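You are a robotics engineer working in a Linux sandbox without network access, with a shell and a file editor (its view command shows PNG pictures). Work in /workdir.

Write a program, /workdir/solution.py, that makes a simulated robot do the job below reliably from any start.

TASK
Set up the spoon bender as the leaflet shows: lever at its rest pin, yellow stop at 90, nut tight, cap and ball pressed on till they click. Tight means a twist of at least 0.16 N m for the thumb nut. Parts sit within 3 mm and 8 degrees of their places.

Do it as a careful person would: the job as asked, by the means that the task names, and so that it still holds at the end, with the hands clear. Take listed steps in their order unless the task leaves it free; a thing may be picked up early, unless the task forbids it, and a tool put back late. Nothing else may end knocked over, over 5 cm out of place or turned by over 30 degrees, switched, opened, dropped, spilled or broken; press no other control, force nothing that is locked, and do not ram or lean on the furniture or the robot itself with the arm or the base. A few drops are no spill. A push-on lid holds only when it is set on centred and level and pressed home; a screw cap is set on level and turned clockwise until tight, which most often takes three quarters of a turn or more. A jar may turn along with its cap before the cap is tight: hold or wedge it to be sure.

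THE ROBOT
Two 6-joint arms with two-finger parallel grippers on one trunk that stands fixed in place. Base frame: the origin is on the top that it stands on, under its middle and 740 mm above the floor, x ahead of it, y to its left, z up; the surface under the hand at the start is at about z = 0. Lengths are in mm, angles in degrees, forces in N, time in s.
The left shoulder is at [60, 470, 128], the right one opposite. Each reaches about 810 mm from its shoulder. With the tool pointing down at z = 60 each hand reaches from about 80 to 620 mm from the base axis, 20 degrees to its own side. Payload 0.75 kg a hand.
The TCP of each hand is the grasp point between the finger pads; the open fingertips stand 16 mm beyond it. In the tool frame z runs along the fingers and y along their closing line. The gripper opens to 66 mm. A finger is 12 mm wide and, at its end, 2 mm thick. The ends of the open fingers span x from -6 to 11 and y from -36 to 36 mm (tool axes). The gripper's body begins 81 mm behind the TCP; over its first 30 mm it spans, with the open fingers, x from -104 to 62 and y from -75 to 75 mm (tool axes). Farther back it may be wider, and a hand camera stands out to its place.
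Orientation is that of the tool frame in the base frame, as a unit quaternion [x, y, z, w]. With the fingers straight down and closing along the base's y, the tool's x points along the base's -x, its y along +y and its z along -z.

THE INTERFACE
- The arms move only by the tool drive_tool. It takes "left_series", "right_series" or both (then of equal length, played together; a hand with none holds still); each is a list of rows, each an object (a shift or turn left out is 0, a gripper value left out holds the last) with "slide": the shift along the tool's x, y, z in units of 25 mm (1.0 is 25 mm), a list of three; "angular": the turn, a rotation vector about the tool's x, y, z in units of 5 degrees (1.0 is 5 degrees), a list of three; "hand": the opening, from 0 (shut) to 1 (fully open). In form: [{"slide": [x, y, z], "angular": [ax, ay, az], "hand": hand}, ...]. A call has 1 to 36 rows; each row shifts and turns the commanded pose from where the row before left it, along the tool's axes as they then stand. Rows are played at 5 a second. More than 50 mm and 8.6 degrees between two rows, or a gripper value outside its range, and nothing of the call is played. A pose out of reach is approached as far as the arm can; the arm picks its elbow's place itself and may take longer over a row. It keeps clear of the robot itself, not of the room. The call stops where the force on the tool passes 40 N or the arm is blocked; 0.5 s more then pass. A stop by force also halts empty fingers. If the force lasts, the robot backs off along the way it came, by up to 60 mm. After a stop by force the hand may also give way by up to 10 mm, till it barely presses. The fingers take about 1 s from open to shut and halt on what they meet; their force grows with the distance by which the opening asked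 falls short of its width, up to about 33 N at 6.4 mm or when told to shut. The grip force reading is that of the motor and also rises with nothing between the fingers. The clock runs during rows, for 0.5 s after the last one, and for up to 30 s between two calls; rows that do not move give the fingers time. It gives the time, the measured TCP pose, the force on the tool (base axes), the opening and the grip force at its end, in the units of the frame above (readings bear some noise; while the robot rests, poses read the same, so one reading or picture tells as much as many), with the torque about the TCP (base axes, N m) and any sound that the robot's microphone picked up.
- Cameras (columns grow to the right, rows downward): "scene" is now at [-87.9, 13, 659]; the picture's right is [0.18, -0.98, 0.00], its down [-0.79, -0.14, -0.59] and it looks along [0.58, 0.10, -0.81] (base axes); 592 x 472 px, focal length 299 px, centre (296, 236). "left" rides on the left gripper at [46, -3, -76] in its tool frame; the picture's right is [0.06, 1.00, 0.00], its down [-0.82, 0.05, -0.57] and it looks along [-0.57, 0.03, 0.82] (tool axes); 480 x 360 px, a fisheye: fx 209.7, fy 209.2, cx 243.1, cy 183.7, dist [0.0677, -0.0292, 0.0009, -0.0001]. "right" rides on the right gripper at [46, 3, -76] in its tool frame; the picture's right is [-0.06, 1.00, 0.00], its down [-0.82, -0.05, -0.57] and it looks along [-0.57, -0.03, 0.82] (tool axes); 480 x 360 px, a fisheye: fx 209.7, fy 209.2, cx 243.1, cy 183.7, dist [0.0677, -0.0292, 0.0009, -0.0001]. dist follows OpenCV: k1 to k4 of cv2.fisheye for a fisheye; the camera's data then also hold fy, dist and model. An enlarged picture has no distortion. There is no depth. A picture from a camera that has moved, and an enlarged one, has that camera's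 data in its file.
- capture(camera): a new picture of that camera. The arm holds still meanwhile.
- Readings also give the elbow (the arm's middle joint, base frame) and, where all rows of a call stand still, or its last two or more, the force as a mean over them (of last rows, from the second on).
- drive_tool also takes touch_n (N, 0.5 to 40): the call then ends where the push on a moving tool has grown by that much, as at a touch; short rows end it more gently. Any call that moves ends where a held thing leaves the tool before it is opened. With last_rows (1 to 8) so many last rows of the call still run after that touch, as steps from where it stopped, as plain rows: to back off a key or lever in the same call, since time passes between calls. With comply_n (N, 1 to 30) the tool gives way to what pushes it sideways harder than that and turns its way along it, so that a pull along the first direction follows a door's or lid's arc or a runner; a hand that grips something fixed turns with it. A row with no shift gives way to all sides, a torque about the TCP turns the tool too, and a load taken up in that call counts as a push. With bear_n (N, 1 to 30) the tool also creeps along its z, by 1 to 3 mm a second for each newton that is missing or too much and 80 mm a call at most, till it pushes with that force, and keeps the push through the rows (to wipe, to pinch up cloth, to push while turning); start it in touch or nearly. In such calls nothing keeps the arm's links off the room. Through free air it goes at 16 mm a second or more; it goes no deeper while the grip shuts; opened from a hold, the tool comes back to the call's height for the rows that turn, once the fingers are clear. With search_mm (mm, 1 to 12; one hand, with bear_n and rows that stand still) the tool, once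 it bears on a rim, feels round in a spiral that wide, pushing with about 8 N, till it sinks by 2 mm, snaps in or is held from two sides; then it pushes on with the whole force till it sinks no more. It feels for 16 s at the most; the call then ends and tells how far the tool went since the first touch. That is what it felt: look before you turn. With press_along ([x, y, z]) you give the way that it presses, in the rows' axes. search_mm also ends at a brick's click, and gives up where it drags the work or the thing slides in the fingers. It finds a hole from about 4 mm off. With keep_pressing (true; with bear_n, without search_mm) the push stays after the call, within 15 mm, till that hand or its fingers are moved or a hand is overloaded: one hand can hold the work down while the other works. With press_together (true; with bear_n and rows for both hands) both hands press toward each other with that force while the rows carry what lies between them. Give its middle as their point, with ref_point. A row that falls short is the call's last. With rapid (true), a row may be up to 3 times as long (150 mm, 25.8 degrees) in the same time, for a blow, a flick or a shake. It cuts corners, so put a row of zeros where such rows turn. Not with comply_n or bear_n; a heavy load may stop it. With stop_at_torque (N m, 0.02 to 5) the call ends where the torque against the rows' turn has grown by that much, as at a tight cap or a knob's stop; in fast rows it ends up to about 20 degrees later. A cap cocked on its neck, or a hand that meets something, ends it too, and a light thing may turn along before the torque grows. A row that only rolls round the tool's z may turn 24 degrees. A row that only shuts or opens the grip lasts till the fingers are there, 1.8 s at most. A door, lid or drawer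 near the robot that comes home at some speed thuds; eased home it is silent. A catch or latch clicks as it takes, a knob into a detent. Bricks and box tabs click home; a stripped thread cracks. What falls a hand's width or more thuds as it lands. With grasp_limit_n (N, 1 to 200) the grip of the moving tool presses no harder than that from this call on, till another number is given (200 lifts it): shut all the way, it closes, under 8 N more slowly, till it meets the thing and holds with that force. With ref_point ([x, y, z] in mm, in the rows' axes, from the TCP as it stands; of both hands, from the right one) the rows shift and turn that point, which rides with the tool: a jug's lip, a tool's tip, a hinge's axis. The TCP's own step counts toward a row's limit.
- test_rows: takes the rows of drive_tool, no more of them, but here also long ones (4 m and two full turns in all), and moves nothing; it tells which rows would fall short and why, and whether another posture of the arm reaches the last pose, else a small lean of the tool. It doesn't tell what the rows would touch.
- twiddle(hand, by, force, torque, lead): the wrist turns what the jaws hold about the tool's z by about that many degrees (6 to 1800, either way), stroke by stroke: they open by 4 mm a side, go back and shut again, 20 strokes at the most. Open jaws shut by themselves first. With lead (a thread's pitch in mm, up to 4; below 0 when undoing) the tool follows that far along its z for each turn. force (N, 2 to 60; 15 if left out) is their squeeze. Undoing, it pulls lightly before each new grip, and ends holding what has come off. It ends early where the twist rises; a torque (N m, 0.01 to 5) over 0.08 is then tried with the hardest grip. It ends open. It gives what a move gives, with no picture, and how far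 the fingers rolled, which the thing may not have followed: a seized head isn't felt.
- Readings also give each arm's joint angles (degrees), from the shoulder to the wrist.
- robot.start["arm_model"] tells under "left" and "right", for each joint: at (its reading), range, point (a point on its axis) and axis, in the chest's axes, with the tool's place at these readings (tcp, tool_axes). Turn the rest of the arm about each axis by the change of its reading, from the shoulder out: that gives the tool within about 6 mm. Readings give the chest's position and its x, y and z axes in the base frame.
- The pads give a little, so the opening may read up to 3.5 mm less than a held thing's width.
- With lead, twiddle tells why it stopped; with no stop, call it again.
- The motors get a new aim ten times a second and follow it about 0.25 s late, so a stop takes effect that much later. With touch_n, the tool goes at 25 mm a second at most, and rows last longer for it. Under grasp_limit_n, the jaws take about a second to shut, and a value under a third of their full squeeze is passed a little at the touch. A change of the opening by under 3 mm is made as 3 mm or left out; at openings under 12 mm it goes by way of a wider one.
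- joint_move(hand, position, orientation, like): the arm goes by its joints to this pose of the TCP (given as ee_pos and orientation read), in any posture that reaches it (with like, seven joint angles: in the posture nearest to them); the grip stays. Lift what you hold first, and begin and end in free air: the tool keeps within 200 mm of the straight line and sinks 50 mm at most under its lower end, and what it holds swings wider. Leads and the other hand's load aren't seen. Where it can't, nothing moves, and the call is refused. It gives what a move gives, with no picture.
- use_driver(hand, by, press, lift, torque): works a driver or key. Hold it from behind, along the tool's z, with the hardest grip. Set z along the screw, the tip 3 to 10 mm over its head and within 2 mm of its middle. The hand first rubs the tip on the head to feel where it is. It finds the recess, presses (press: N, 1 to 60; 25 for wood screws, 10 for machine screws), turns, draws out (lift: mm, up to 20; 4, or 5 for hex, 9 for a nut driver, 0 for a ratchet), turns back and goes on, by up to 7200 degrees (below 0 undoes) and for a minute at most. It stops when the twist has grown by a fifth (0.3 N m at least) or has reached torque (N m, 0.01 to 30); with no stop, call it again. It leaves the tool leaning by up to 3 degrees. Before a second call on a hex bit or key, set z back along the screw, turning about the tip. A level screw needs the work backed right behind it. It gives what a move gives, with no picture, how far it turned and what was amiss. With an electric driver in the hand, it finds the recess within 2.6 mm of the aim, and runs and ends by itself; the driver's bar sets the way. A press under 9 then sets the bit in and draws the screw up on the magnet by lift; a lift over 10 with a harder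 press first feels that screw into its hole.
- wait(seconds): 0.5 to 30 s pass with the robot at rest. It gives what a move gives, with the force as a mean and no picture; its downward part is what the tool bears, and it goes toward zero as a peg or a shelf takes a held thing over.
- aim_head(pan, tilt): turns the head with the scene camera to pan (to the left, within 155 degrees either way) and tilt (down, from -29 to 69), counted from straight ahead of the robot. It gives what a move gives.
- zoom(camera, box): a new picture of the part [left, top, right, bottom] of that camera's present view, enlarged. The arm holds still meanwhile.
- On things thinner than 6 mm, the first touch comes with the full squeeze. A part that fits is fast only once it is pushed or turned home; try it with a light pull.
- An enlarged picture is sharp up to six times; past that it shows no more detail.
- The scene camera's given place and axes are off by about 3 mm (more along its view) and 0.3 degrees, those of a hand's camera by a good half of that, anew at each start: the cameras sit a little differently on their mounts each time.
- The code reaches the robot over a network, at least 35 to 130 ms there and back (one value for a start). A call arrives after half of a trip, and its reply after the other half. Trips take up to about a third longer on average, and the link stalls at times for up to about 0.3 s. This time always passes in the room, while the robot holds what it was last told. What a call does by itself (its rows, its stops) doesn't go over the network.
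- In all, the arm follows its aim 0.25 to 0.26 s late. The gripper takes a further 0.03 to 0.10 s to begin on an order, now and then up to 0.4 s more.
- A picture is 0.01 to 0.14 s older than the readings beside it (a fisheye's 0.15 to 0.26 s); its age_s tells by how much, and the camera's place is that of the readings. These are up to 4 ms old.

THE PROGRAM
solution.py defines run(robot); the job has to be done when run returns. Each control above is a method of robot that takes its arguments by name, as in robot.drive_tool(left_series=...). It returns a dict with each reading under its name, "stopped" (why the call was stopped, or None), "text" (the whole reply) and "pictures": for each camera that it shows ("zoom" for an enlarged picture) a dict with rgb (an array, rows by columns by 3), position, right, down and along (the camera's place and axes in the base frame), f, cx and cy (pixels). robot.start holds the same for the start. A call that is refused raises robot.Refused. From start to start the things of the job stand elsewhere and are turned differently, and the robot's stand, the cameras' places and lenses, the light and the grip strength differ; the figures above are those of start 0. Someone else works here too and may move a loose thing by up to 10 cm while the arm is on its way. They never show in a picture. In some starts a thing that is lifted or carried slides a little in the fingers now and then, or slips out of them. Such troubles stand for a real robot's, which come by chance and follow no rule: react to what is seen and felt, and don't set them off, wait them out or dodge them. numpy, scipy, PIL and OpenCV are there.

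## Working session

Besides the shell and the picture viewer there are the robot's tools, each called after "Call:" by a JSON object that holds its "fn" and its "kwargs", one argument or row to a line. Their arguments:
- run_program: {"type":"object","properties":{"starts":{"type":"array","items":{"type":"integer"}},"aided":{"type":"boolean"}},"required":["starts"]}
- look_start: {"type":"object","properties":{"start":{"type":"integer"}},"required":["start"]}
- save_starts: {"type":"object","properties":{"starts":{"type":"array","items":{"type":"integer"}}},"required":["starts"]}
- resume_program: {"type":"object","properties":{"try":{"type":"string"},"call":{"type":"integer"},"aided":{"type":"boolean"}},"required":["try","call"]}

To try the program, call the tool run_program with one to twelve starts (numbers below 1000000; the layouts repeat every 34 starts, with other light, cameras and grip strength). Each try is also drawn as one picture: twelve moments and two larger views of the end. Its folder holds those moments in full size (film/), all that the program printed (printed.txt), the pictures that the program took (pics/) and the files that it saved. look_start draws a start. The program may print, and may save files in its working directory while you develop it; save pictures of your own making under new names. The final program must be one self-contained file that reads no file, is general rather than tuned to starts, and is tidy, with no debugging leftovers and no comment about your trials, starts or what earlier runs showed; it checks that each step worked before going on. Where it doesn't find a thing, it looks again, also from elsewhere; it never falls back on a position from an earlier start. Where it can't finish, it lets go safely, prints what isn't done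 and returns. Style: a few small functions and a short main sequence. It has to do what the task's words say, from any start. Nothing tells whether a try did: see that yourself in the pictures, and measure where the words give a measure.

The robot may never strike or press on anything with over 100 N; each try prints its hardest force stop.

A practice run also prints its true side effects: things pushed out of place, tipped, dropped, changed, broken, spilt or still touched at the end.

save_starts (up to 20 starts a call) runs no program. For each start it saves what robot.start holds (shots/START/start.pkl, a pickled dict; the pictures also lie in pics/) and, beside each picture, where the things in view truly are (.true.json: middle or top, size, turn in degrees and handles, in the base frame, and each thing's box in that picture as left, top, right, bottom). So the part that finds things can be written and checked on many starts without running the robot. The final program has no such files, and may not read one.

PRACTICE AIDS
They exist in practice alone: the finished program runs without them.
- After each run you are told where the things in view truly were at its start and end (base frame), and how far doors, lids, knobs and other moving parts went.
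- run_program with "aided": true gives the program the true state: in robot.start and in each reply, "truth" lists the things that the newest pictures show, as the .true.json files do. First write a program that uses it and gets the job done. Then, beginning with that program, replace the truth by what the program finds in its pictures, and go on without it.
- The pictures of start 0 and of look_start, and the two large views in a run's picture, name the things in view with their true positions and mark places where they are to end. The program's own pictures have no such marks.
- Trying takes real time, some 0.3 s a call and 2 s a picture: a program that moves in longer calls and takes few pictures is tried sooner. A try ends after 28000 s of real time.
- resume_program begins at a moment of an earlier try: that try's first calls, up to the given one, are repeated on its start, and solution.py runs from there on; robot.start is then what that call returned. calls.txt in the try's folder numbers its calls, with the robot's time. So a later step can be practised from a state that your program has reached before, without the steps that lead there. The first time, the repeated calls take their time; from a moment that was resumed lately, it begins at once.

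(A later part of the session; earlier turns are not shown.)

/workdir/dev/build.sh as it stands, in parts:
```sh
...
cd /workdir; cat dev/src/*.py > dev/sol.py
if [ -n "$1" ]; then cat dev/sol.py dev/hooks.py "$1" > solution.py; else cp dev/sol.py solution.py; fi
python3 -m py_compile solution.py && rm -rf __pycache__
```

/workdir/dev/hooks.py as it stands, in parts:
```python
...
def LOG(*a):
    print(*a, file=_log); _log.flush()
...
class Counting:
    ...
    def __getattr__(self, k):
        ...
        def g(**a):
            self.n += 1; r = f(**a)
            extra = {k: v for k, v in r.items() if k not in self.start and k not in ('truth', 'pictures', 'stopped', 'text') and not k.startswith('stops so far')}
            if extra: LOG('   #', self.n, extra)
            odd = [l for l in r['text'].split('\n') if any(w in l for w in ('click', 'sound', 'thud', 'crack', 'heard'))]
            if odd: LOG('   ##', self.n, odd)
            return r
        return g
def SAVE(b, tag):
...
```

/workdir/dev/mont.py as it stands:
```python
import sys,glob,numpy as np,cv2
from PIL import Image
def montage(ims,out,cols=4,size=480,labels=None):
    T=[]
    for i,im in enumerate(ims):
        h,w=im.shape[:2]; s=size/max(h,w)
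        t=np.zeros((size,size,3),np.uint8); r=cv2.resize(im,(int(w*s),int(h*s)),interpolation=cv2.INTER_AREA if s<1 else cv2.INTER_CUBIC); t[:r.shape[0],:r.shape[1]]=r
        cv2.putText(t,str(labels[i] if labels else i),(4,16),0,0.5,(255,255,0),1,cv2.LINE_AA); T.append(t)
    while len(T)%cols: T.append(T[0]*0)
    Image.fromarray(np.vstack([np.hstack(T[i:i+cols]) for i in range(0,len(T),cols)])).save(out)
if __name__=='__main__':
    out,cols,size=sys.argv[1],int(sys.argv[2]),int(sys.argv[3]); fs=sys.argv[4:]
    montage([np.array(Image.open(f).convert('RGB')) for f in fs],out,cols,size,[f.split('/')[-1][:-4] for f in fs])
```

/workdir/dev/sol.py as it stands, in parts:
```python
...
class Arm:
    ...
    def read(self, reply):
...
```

```bash
cd /workdir; cut -c1-220 runs/021_start1/log.txt | grep -v "^state"
```

```text
== push cap t 422.6
 take left w 18 slant 0 tilt 0 to [330.09 143.49  72.21] 0
   # 1 {'left_mean force': [5.8, -4.64, 3.21], 'right_mean force': [0.02, -0.03, 0.22]}
   # 2 {'left hand out of reach, approached as far as the arm can': 'row 17 (row 17: the arm is stretched; short by 12.0 mm and 0.0 degrees)'}
   # 3 {'2.88 times; it has an f, cx and cy of its own': ''}
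  close v1 sup 0.89
  moved [-0.97 -0.54  1.43] [-0.01  0.02 -0.  ]
   # 4 {'left_mean force': [-1.52, 3.45, -0.38], 'right_mean force': [-0.04, -0.14, 0.5]}
   # 13 {'left_mean force': [-0.97, -1.47, 4.3], 'right_mean force': [0.07, -0.05, 0.0]}
   # 14 {'left_mean force': [0.9, -2.17, 6.63], 'right_mean force': [-0.03, -0.04, -0.01]}
PRINT the grip missed the push cap
   # 16 {'the left upper arm leant on something, up to 25 N': ''}
   # 17 {'the left upper arm leant on something, up to 30 N': ''}
   # 18 {'taken': ''}
   # 19 {'4.00 times; it has an f, cx and cy of its own': ''}
   # 20 {'4.00 times; it has an f, cx and cy of its own': ''}
   # 21 {'4.00 times; it has an f, cx and cy of its own': ''}
   # 22 {'4.00 times; it has an f, cx and cy of its own': ''}
   # 23 {'4.00 times; it has an f, cx and cy of its own': ''}
   # 24 {'4.00 times; it has an f, cx and cy of its own': ''}
survey {'handle': (195, 100, 11, 80), 'cap': (135, -53, 0, 0), 'angle': (342, -97, -1, 0), 'stop': (586, -71, -1, 0)} 15906
 take left w 18 slant 0 tilt 0 to [330.09 143.49  72.21] 0
   # 25 {'left_mean force': [-1.0, -1.44, -1.65], 'right_mean force': [-0.3, 0.12, -0.33]}
   # 26 {'left hand out of reach, approached as far as the arm can': 'row 28 (row 28: the arm is stretched; short by 9.0 mm and 1.0 degrees)'}
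   # 28 {'3.04 times; it has an f, cx and cy of its own': ''}
  close v4 sup 0.20
PRINT the push cap is not where it was seen
   # 31 {'taken': ''}
   # 32 {'4.00 times; it has an f, cx and cy of its own': ''}
   # 33 {'4.00 times; it has an f, cx and cy of its own': ''}
   # 34 {'4.00 times; it has an f, cx and cy of its own': ''}
   # 35 {'4.00 times; it has an f, cx and cy of its own': ''}
   # 36 {'4.00 times; it has an f, cx and cy of its own': ''}
   # 37 {'4.00 times; it has an f, cx and cy of its own': ''}
survey {'handle': (195, 100, 11, 80), 'cap': (135, -53, 0, 0), 'angle': (342, -97, -1, 0), 'stop': (586, -71, -1, 0)} 15752
 take left w 18 slant 0 tilt 0 to [330.09 143.49  72.21] 0
   # 38 {'left_mean force': [2.18, 0.61, 2.03], 'right_mean force': [-0.2, -0.01, 0.03]}
   # 39 {'left hand out of reach, approached as far as the arm can': "row 20 (row 20: the arm would meet the robot's body; short by 13.0 mm and 1.0 degrees)"}
   # 40 {'4.46 times; it has an f, cx and cy of its own': ''}
  close v7 sup 0.48
  moved [ 8.95 16.82  0.94] [-0.01 -0.01  0.  ]
   # 41 {'left_mean force': [0.17, 5.12, -0.17], 'right_mean force': [-0.03, 0.06, -0.15]}
   # 50 {'left_mean force': [0.67, -1.58, 2.72], 'right_mean force': [-0.12, -0.09, 0.1]}
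   # 51 {'left_mean force': [0.28, 2.03, 2.37], 'right_mean force': [-0.07, -0.02, 0.16]}
PRINT the grip missed the push cap
   # 54 {'taken': ''}
   # 55 {'4.00 times; it has an f, cx and cy of its own': ''}
   # 56 {'4.00 times; it has an f, cx and cy of its own': ''}
   # 57 {'4.00 times; it has an f, cx and cy of its own': ''}
   # 58 {'4.00 times; it has an f, cx and cy of its own': ''}
   # 59 {'4.00 times; it has an f, cx and cy of its own': ''}
   # 60 {'4.00 times; it has an f, cx and cy of its own': ''}
survey {'handle': (195, 101, 11, 80), 'cap': (129, -50, 0, 0), 'angle': (342, -97, -1, 0), 'stop': (586, -71, -1, 0)} 15933
 take left w 18 slant 0 tilt 0 to [330.09 143.49  72.21] 0
   # 61 {'left_mean force': [2.86, -1.29, 1.77], 'right_mean force': [0.19, 0.04, -0.19]}
   # 63 {'3.43 times; it has an f, cx and cy of its own': ''}
  close v10 sup 0.87
  moved [-0.32  1.02  1.37] [-0.    0.01 -0.  ]
   # 64 {'left_mean force': [0.34, -2.37, 1.96], 'right_mean force': [0.0, -0.16, -0.08]}
   # 73 {'left_mean force': [-0.39, -1.48, 5.96], 'right_mean force': [-0.05, 0.26, 0.13]}
   # 75 {'3.17 times; it has an f, cx and cy of its own': ''}
  held v11 sup 0.86 [ 2.21  0.2  17.42] [-0.06 -0.22  1.05 -1.37 -0.46  0.  ] w 16.7
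   # 78 {'3.12 times; it has an f, cx and cy of its own': ''}
  held v12 sup 0.86 [ 2.43 -0.08 17.63] [-0.14 -0.33 -0.21 -0.23 -0.08 -0.  ] w 16.7
   # 79 {'1.06 times; it has an f, cx and cy of its own': ''}
   # 80 {'1.92 times; it has an f, cx and cy of its own': ''}
lever 3.888543774685767 v13 sup 0.53
entry [ 0.15  0.33 12.31] [-0.03 -0.07  0.05]
stuck 1.5133535825250561 [ 0.43 -0.74  1.51] [0.2, -0.8, 12.0] 16.7
   # 89 {'heard': 'snap'}
   ## 89 ['heard: snap']
press [ 2.44 -2.04 18.23] [-1.5, 1.0, 14.4] 16.7 None
press [ 2.44 -2.03 18.15] [-2.6, 3.2, 19.7] 16.7 None
press [ 2.93 -2.12 17.14] [-2.9, 2.4, 22.1] 16.7 None
press [ 3.37 -2.33 15.67] [-4.4, 3.9, 22.3] 16.7 None
press [ 4.37 -3.31 11.66] [-2.9, 3.1, 22.6] 16.5 None
press [ 4.74 -3.61  9.38] [-2.1, 1.3, 23.7] 16.5 None
press [ 5.35 -4.02  0.35] [0.4, -0.9, 17.0] 13.1 None
   # 97 {'left_mean force': [-3.17, 3.59, -1.45], 'right_mean force': [-0.09, 0.21, -0.17]}
   # 99 {'2.88 times; it has an f, cx and cy of its own': ''}
  close v15 sup 0.98
seat [-0.39  0.65  1.56  0.02 -0.02 -0.  ]
== ball handle t 565.2
 take right w 33 slant 50 tilt 30 to [180. -20.   0.] 0
   # 101 {'left_mean force': [3.79, -3.89, 1.32], 'right_mean force': [0.01, -0.43, -0.12], "right joints allow a turn about the tool's z of": [170.0, -170.0]}
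   # 102 {"right joints allow a turn about the tool's z of": [310.0, -30.0]}
   # 103 {"right joints allow a turn about the tool's z of": [310.0, -30.0]}
   # 104 {'2.81 times; it has an f, cx and cy of its own': ''}
  close v16 sup 0.95
  moved [-1.38  2.83 -5.63] [ 1.18  0.37 -1.  ]
   # 105 {'left_mean force': [2.46, -2.3, 0.53], 'right_mean force': [0.72, 1.36, 1.47], "right joints allow a turn about the tool's z of": [310.0, -30.0]}
   # 106 {"right joints allow a turn about the tool's z of": [310.0, -30.0]}
   # 107 {"right joints allow a turn about the tool's z of": [310.0, -40.0]}
   # 108 {"right joints allow a turn about the tool's z of": [310.0, -40.0]}
   # 109 {"right joints allow a turn about the tool's z of": [20.0, -40.0]}
   # 110 {"right joints allow a turn about the tool's z of": [20.0, -40.0]}
   # 111 {"right joints allow a turn about the tool's z of": [20.0, -40.0]}
   # 112 {"right joints allow a turn about the tool's z of": [20.0, -40.0]}
   # 113 {"right joints allow a turn about the tool's z of": [20.0, -40.0]}
   # 114 {'left_mean force': [1.84, -1.56, 0.23], 'right_mean force': [0.69, -0.15, 3.33], "right joints allow a turn about the tool's z of": [20.0, -40.0]}
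   # 115 {"right joints allow a turn about the tool's z of": [310.0, -40.0]}
   # 116 {'1.97 times; it has an f, cx and cy of its own': ''}
  held v17 sup 0.89 [29.88 -0.43 29.89] [-2.55 -0.29  0.05  0.94  0.43 -0.  ] w 31.2
   # 117 {"right joints allow a turn about the tool's z of": [310.0, -40.0]}
   # 118 {"right joints allow a turn about the tool's z of": [280.0, -70.0]}
   # 119 {'1.90 times; it has an f, cx and cy of its own': ''}
  held v18 sup 0.95 [29.53 -1.19 29.59] [-0.01 -0.75  0.47  0.2  -0.43 -0.  ] w 31.2
   # 120 {"right joints allow a turn about the tool's z of": [280.0, -60.0]}
   # 121 {"right joints allow a turn about the tool's z of": [290.0, -60.0]}
   # 122 {"right joints allow a turn about the tool's z of": [290.0, -60.0]}
   # 123 {"right joints allow a turn about the tool's z of": [290.0, -50.0]}
   # 124 {"right joints allow a turn about the tool's z of": [290.0, -50.0]}
   # 125 {"right joints allow a turn about the tool's z of": [290.0, -50.0]}
   # 126 {"right joints allow a turn about the tool's z of": [290.0, -50.0]}
   # 127 {"right joints allow a turn about the tool's z of": [290.0, -50.0]}
   # 128 {'left_mean force': [1.1, -1.11, 0.22], 'right_mean force': [-0.82, -1.24, -1.56], "right joints allow a turn about the tool's z of": [290.0, -50.0]}
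   # 129 {"right joints allow a turn about the tool's z of": [280.0, -60.0]}
   # 130 {"right joints allow a turn about the tool's z of": [280.0, -60.0]}
   # 131 {"right joints allow a turn about the tool's z of": [170.0, -170.0]}
 take left w 33 slant 0 tilt 0 to [337.58  36.48  47.99] 0
   # 132 {'left_mean force': [0.54, -0.41, -0.1], 'right_mean force': [3.5, 1.08, 1.87]}
   # 135 {'2.57 times; it has an f, cx and cy of its own': ''}
  close v19 sup 0.90
  moved [-5.61 -2.21 -0.04] [ 0.01 -0.02 -0.  ]
   # 136 {'left_mean force': [-0.85, 2.45, 0.65], 'right_mean force': [2.56, 0.61, 0.92]}
   # 145 {'left_mean force': [-0.4, -0.63, 4.43], 'right_mean force': [1.8, 0.35, 0.41]}
   # 147 {'2.07 times; it has an f, cx and cy of its own': ''}
  held v20 sup 0.89 [ 2.75  0.29 40.64] [-1.06  0.3   2.01  0.68  0.37  0.  ] w 30.8
   # 150 {'2.01 times; it has an f, cx and cy of its own': ''}
  held v21 sup 0.85 [ 3.67 -0.02 41.14] [-0.81 -0.55 -0.49  0.02  0.3  -0.  ] w 30.8
   # 151 {'1.06 times; it has an f, cx and cy of its own': ''}
   # 152 {'2.31 times; it has an f, cx and cy of its own': ''}
lever 3.8663577185472193 v22 sup 0.76
entry [ 0.26 -0.46 20.65] [0.07 1.2  0.37]
stuck 0.4921407677604037 [ 0.2  -1.08  0.49] [0.8, -3.1, 11.4] 30.8
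press [ 0.89 -3.52 42.16] [0.5, -1.9, 13.9] 30.8 None
press [ 0.9  -3.54 41.95] [-0.9, 0.3, 16.8] 30.8 None
   # 164 {'heard': 'snap'}
   ## 164 ['heard: snap']
press [ 1.39 -4.11 41.09] [-0.5, -0.4, 18.3] 30.8 None
press [ 1.41 -4.12 41.08] [-1.3, -0.8, 20.4] 30.8 None
press [ 1.5  -4.4  40.92] [-1.7, 1.2, 25.1] 30.8 None
press [ 1.54 -5.22 40.81] [-2.7, 0.5, 27.1] 30.8 None
press [ 1.64 -5.23 40.72] [-2.9, 4.0, 30.6] 30.8 None
   # 170 {'left_mean force': [-4.64, 7.34, -1.14], 'right_mean force': [0.63, 0.43, 0.21]}
   # 172 {'2.17 times; it has an f, cx and cy of its own': ''}
  close v24 sup 0.92
seat [ 1.1  -0.03 -0.21 -0.01  0.    0.  ]
== angle stop t 676.4
 take left w 16 slant 20 tilt 20 to [387.22 203.48  14.  ] 0
   # 174 {'left_mean force': [3.39, -4.34, 1.79], 'right_mean force': [0.56, 0.13, 0.03]}
   # 176 {'2.31 times; it has an f, cx and cy of its own': ''}
  close v25 sup 0.82
  moved [-0.99 -0.23  3.27] [-0.03  0.    0.  ]
   # 177 {'left_mean force': [-0.03, 0.8, 0.98], 'right_mean force': [0.43, 0.07, 0.16]}
   # 186 {'left_mean force': [-0.93, 1.04, 2.67], 'right_mean force': [0.3, 0.01, -0.01]}
   # 188 {'2.19 times; it has an f, cx and cy of its own': ''}
  held v26 sup 0.81 [15.48  0.62 37.27] [ 0.39 -0.01  0.96 -0.21 -0.67 -0.  ] w 14.6
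   # 191 {'2.17 times; it has an f, cx and cy of its own': ''}
  held v27 sup 0.76 [14.43 -0.41 39.7 ] [ 1.07 -1.83 -1.89 -1.04 -0.68 -0.  ] w 14.6
   # 192 {'1.06 times; it has an f, cx and cy of its own': ''}
   # 193 {'1.97 times; it has an f, cx and cy of its own': ''}
entry [ 0.74 -1.   19.42] [ 0.51 -1.   -0.76]
stuck 0.8610914361069533 [ 1.64 -0.36  0.86] [2.0, -0.6, 13.3] 14.6
   # 204 {'left_mean force': [-4.7, 3.6, -0.35], 'right_mean force': [0.16, 0.0, -0.12]}
   # 206 {'2.26 times; it has an f, cx and cy of its own': ''}
  close v30 sup 0.82
seat [ 0.64  0.7   1.59 -0.06  0.02  0.  ]
== tall stop t 723.2
 take right w 24 slant 25 tilt 25 to [180.  -20.   -0.6] 0
   # 208 {'left_mean force': [4.26, -3.04, 1.54], 'right_mean force': [0.64, 0.24, 0.52], "right joints allow a turn about the tool's z of": [170.0, -170.0]}
   # 209 {"right joints allow a turn about the tool's z of": [160.0, -180.0]}
   # 210 {'1.91 times; it has an f, cx and cy of its own': ''}
  close v31 sup 0.93
  moved [-3.81  1.41  3.87] [ 0.04 -0.12 -0.  ]
   # 211 {'left_mean force': [3.3, -2.16, 1.04], 'right_mean force': [-9.0, -7.78, -1.32], "right joints allow a turn about the tool's z of": [160.0, -180.0]}
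   # 212 {"right joints allow a turn about the tool's z of": [160.0, -180.0]}
   # 213 {"right joints allow a turn about the tool's z of": [160.0, -180.0]}
   # 214 {"right joints allow a turn about the tool's z of": [160.0, -180.0]}
   # 215 {"right joints allow a turn about the tool's z of": [160.0, -180.0]}
   # 216 {"right joints allow a turn about the tool's z of": [160.0, -180.0]}
   # 217 {"right joints allow a turn about the tool's z of": [160.0, -180.0]}
   # 218 {"right joints allow a turn about the tool's z of": [160.0, -180.0]}
   # 219 {"right joints allow a turn about the tool's z of": [160.0, -180.0]}
   # 220 {'left_mean force': [2.11, -1.62, 0.59], 'right_mean force': [2.26, 1.44, 3.38], "right joints allow a turn about the tool's z of": [160.0, -180.0]}
   # 221 {"right joints allow a turn about the tool's z of": [160.0, -180.0]}
   # 222 {'1.90 times; it has an f, cx and cy of its own': ''}
  held v32 sup 0.63 [19.33 -0.97 41.48] [-1.06 -1.43  4.81  0.78 -0.79  0.  ] w 23.0
   # 223 {"right joints allow a turn about the tool's z of": [160.0, -180.0]}
   # 224 {"right joints allow a turn about the tool's z of": [100.0, -240.0], 'heard': 'thud', 'stopped in row 18 (right hand)': 'the held thing left the tool; the commanded pose is now the measured one'}
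   ## 224 ['heard: thud']
PRINT the arm met something: stopped in row 18 (right hand): the held thing left the tool; the commanded pose is now the measured one
   # 226 {"right joints allow a turn about the tool's z of": [110.0, -230.0]}
   # 227 {"right joints allow a turn about the tool's z of": [170.0, -170.0]}
   # 228 {'taken': ''}
   # 229 {'4.00 times; it has an f, cx and cy of its own': ''}
   # 230 {'4.00 times; it has an f, cx and cy of its own': ''}
   # 231 {'4.00 times; it has an f, cx and cy of its own': ''}
   # 232 {'4.00 times; it has an f, cx and cy of its own': ''}
   # 233 {'4.00 times; it has an f, cx and cy of its own': ''}
   # 234 {'4.00 times; it has an f, cx and cy of its own': ''}
survey {'stop': (187, -7, 12, 90)} 16083
 take left w 24 slant 90 tilt 0 to [180.   -49.    11.97] 90
   # 235 {'left_mean force': [-0.05, -0.27, -0.54], 'right_mean force': [2.64, 1.02, 1.03]}
   # 237 {'2.47 times; it has an f, cx and cy of its own': ''}
  close v35 sup 0.74
  moved [-0.14  0.06  0.34] [-0.3  -0.94 -0.  ]
   # 238 {'left_mean force': [0.08, 0.65, 1.37], 'right_mean force': [1.83, 0.66, 0.51]}
   # 247 {'left_mean force': [-0.8, 0.7, 3.37], 'right_mean force': [1.29, 0.79, 0.24]}
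   # 249 {'1.96 times; it has an f, cx and cy of its own': ''}
  held v36 sup 0.79 [-39.06  -0.25   8.73] [-1.58 -0.02 -0.28 -0.33 -0.31  0.  ] w 23.2
   # 252 {'1.94 times; it has an f, cx and cy of its own': ''}
  held v37 sup 0.78 [-38.02  -0.53  12.01] [ 3.28  0.28  1.02  0.14 -3.66 -0.  ] w 23.2
   # 261 {'left_mean force': [-0.14, 1.31, 0.1], 'right_mean force': [0.78, 0.24, 0.1]}
 take left w 24 slant 55 tilt 35 to [180.  -20.   -0.6] 0
   # 265 {'left_mean force': [-0.38, -0.6, 0.04], 'right_mean force': [0.75, 0.54, 0.41]}
   # 267 {'2.58 times; it has an f, cx and cy of its own': ''}
  close v38 sup 0.69
  moved [0.02 0.2  1.03] [-0.09 -1.15 -0.04]
   # 268 {'left_mean force': [0.54, 0.68, 1.5], 'right_mean force': [0.52, 0.0, -0.12]}
   # 277 {'left_mean force': [-0.18, 0.83, 2.64], 'right_mean force': [0.31, 0.16, -0.15]}
   # 279 {'1.63 times; it has an f, cx and cy of its own': ''}
  held v39 sup 0.83 [38.33  0.54 32.99] [-1.05  0.43 -1.03  0.03  0.03 -0.  ] w 23.0
   # 281 {'heard': 'thud', 'stopped in row 11 (left hand)': 'the held thing left the tool; the commanded pose is now the measured one'}
   ## 281 ['heard: thud']
PRINT the arm met something: stopped in row 11 (left hand): the held thing left the tool; the commanded pose is now the measured one
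   # 283 {'taken': ''}
   # 284 {'4.00 times; it has an f, cx and cy of its own': ''}
   # 285 {'4.00 times; it has an f, cx and cy of its own': ''}
   # 286 {'4.00 times; it has an f, cx and cy of its own': ''}
   # 287 {'4.00 times; it has an f, cx and cy of its own': ''}
   # 288 {'4.00 times; it has an f, cx and cy of its own': ''}
   # 289 {'4.00 times; it has an f, cx and cy of its own': ''}
survey {'stop': (205, 146, 12, 90)} 16066
 take left w 24 slant 45 tilt 45 to [180.  -20.   -0.6] 0
   # 290 {'left_mean force': [3.22, -1.32, 1.83], 'right_mean force': [0.42, 0.13, -0.06]}
   # 292 {'1.72 times; it has an f, cx and cy of its own': ''}
  close v42 sup 0.76
  moved [1.89 0.34 0.65] [-0.79 -0.31  0.02]
   # 293 {'left_mean force': [-0.03, 0.78, 1.57], 'right_mean force': [0.09, 0.2, -0.16]}
   # 302 {'left_mean force': [-1.38, -1.32, 3.81], 'right_mean force': [0.27, 0.09, 0.08]}
   # 304 {'2.03 times; it has an f, cx and cy of its own': ''}
  held v43 sup 0.93 [-26.88   0.31  37.21] [-1.3  -0.24  0.51  0.14  0.34  0.  ] w 23.0
   # 307 {'2.02 times; it has an f, cx and cy of its own': ''}
  held v44 sup 0.79 [-30.23   0.55  41.29] [ 0.56 -0.25 -5.25 -0.03  2.47 -0.  ] w 23.0
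   # 316 {'left_mean force': [-0.09, -0.09, 1.2], 'right_mean force': [0.15, 0.13, 0.2]}
 take left w 24 slant 0 tilt 0 to [289.93 222.36  14.  ] 0
   # 320 {'left_mean force': [2.41, -1.37, 1.34], 'right_mean force': [-0.05, -0.13, 0.07]}
   # 322 {'2.36 times; it has an f, cx and cy of its own': ''}
  close v45 sup 0.79
  moved [-6.05 -2.73 -0.04] [ 0.  0. -0.]
   # 323 {'left_mean force': [-0.74, 2.1, 0.53], 'right_mean force': [-0.06, 0.08, 0.34]}
   # 332 {'left_mean force': [0.01, -2.26, 5.04], 'right_mean force': [0.04, -0.06, -0.01]}
   # 334 {'1.93 times; it has an f, cx and cy of its own': ''}
  held v46 sup 0.89 [ 3.01 -1.18 47.26] [-0.06 -0.64  2.61 -0.2  -0.19 -0.  ] w 23.2
   # 337 {'1.87 times; it has an f, cx and cy of its own': ''}
  held v47 sup 0.72 [ 3.96 -0.44 49.58] [-1.21  0.2  -2.31 -1.15  2.47 -0.  ] w 23.2
   # 338 {'1.06 times; it has an f, cx and cy of its own': ''}
   # 339 {'2.37 times; it has an f, cx and cy of its own': ''}
entry [ 0.24 -0.15 19.53] [0.17 0.83 0.09]
stuck 0.1375700922655554 [ 0.95 -1.07  0.14] [1.3, -1.7, 6.0] 23.2
   # 350 {'left_mean force': [0.58, -0.6, -0.5], 'right_mean force': [0.07, 0.07, 0.1]}
   # 352 {'2.17 times; it has an f, cx and cy of its own': ''}
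  close v50 sup 0.88
seat [ 0.23  1.    0.41 -0.04 -0.09  0.  ]
   # 355 {'taken': ''}
   # 356 {'5.30 times; it has an f, cx and cy of its own': ''}
```

```bash
cd /workdir; python3 - <<'E'
s=open('dev/hooks.py').read()
a=s.index("            extra = {"); b=s.index("            return r\n")
s=s[:a]+"""            extra = {k[:60]: str(v)[:70] for k, v in r.items() if k == 'heard' or any(w in k for w in ('leant', 'out of reach', 'stopped in', 'touch'))}
            if extra: LOG('   #', self.n, extra)
"""+s[b:]
open('dev/hooks.py','w').write(s)
E
python3 dev/mont.py view/m.png 4 400 runs/021_start1/v031*.jpg runs/021_start1/v032*.jpg runs/021_start1/v036*.jpg runs/021_start1/v037*.jpg runs/021_start1/v039*.jpg runs/021_start1/v043*.jpg runs/021_start1/v044*.jpg runs/021_start1/v047*.jpg; grep -A8 "^489 " runs/021_start1/calls.txt;  grep -A4 "^545 " runs/021_start1/calls.txt
```

```text
489 743.1 s zoom
490 746.9 s drive_tool
491 750.9 s drive_tool
492 756.7 s drive_tool
493 758.3 s drive_tool
494 763.3 s drive_tool
495 763.4 s capture
496 763.5 s zoom
497 763.6 s zoom
545 839.9 s drive_tool
546 839.9 s zoom
547 842.9 s drive_tool
548 845.8 s drive_tool
549 849.2 s drive_tool
```

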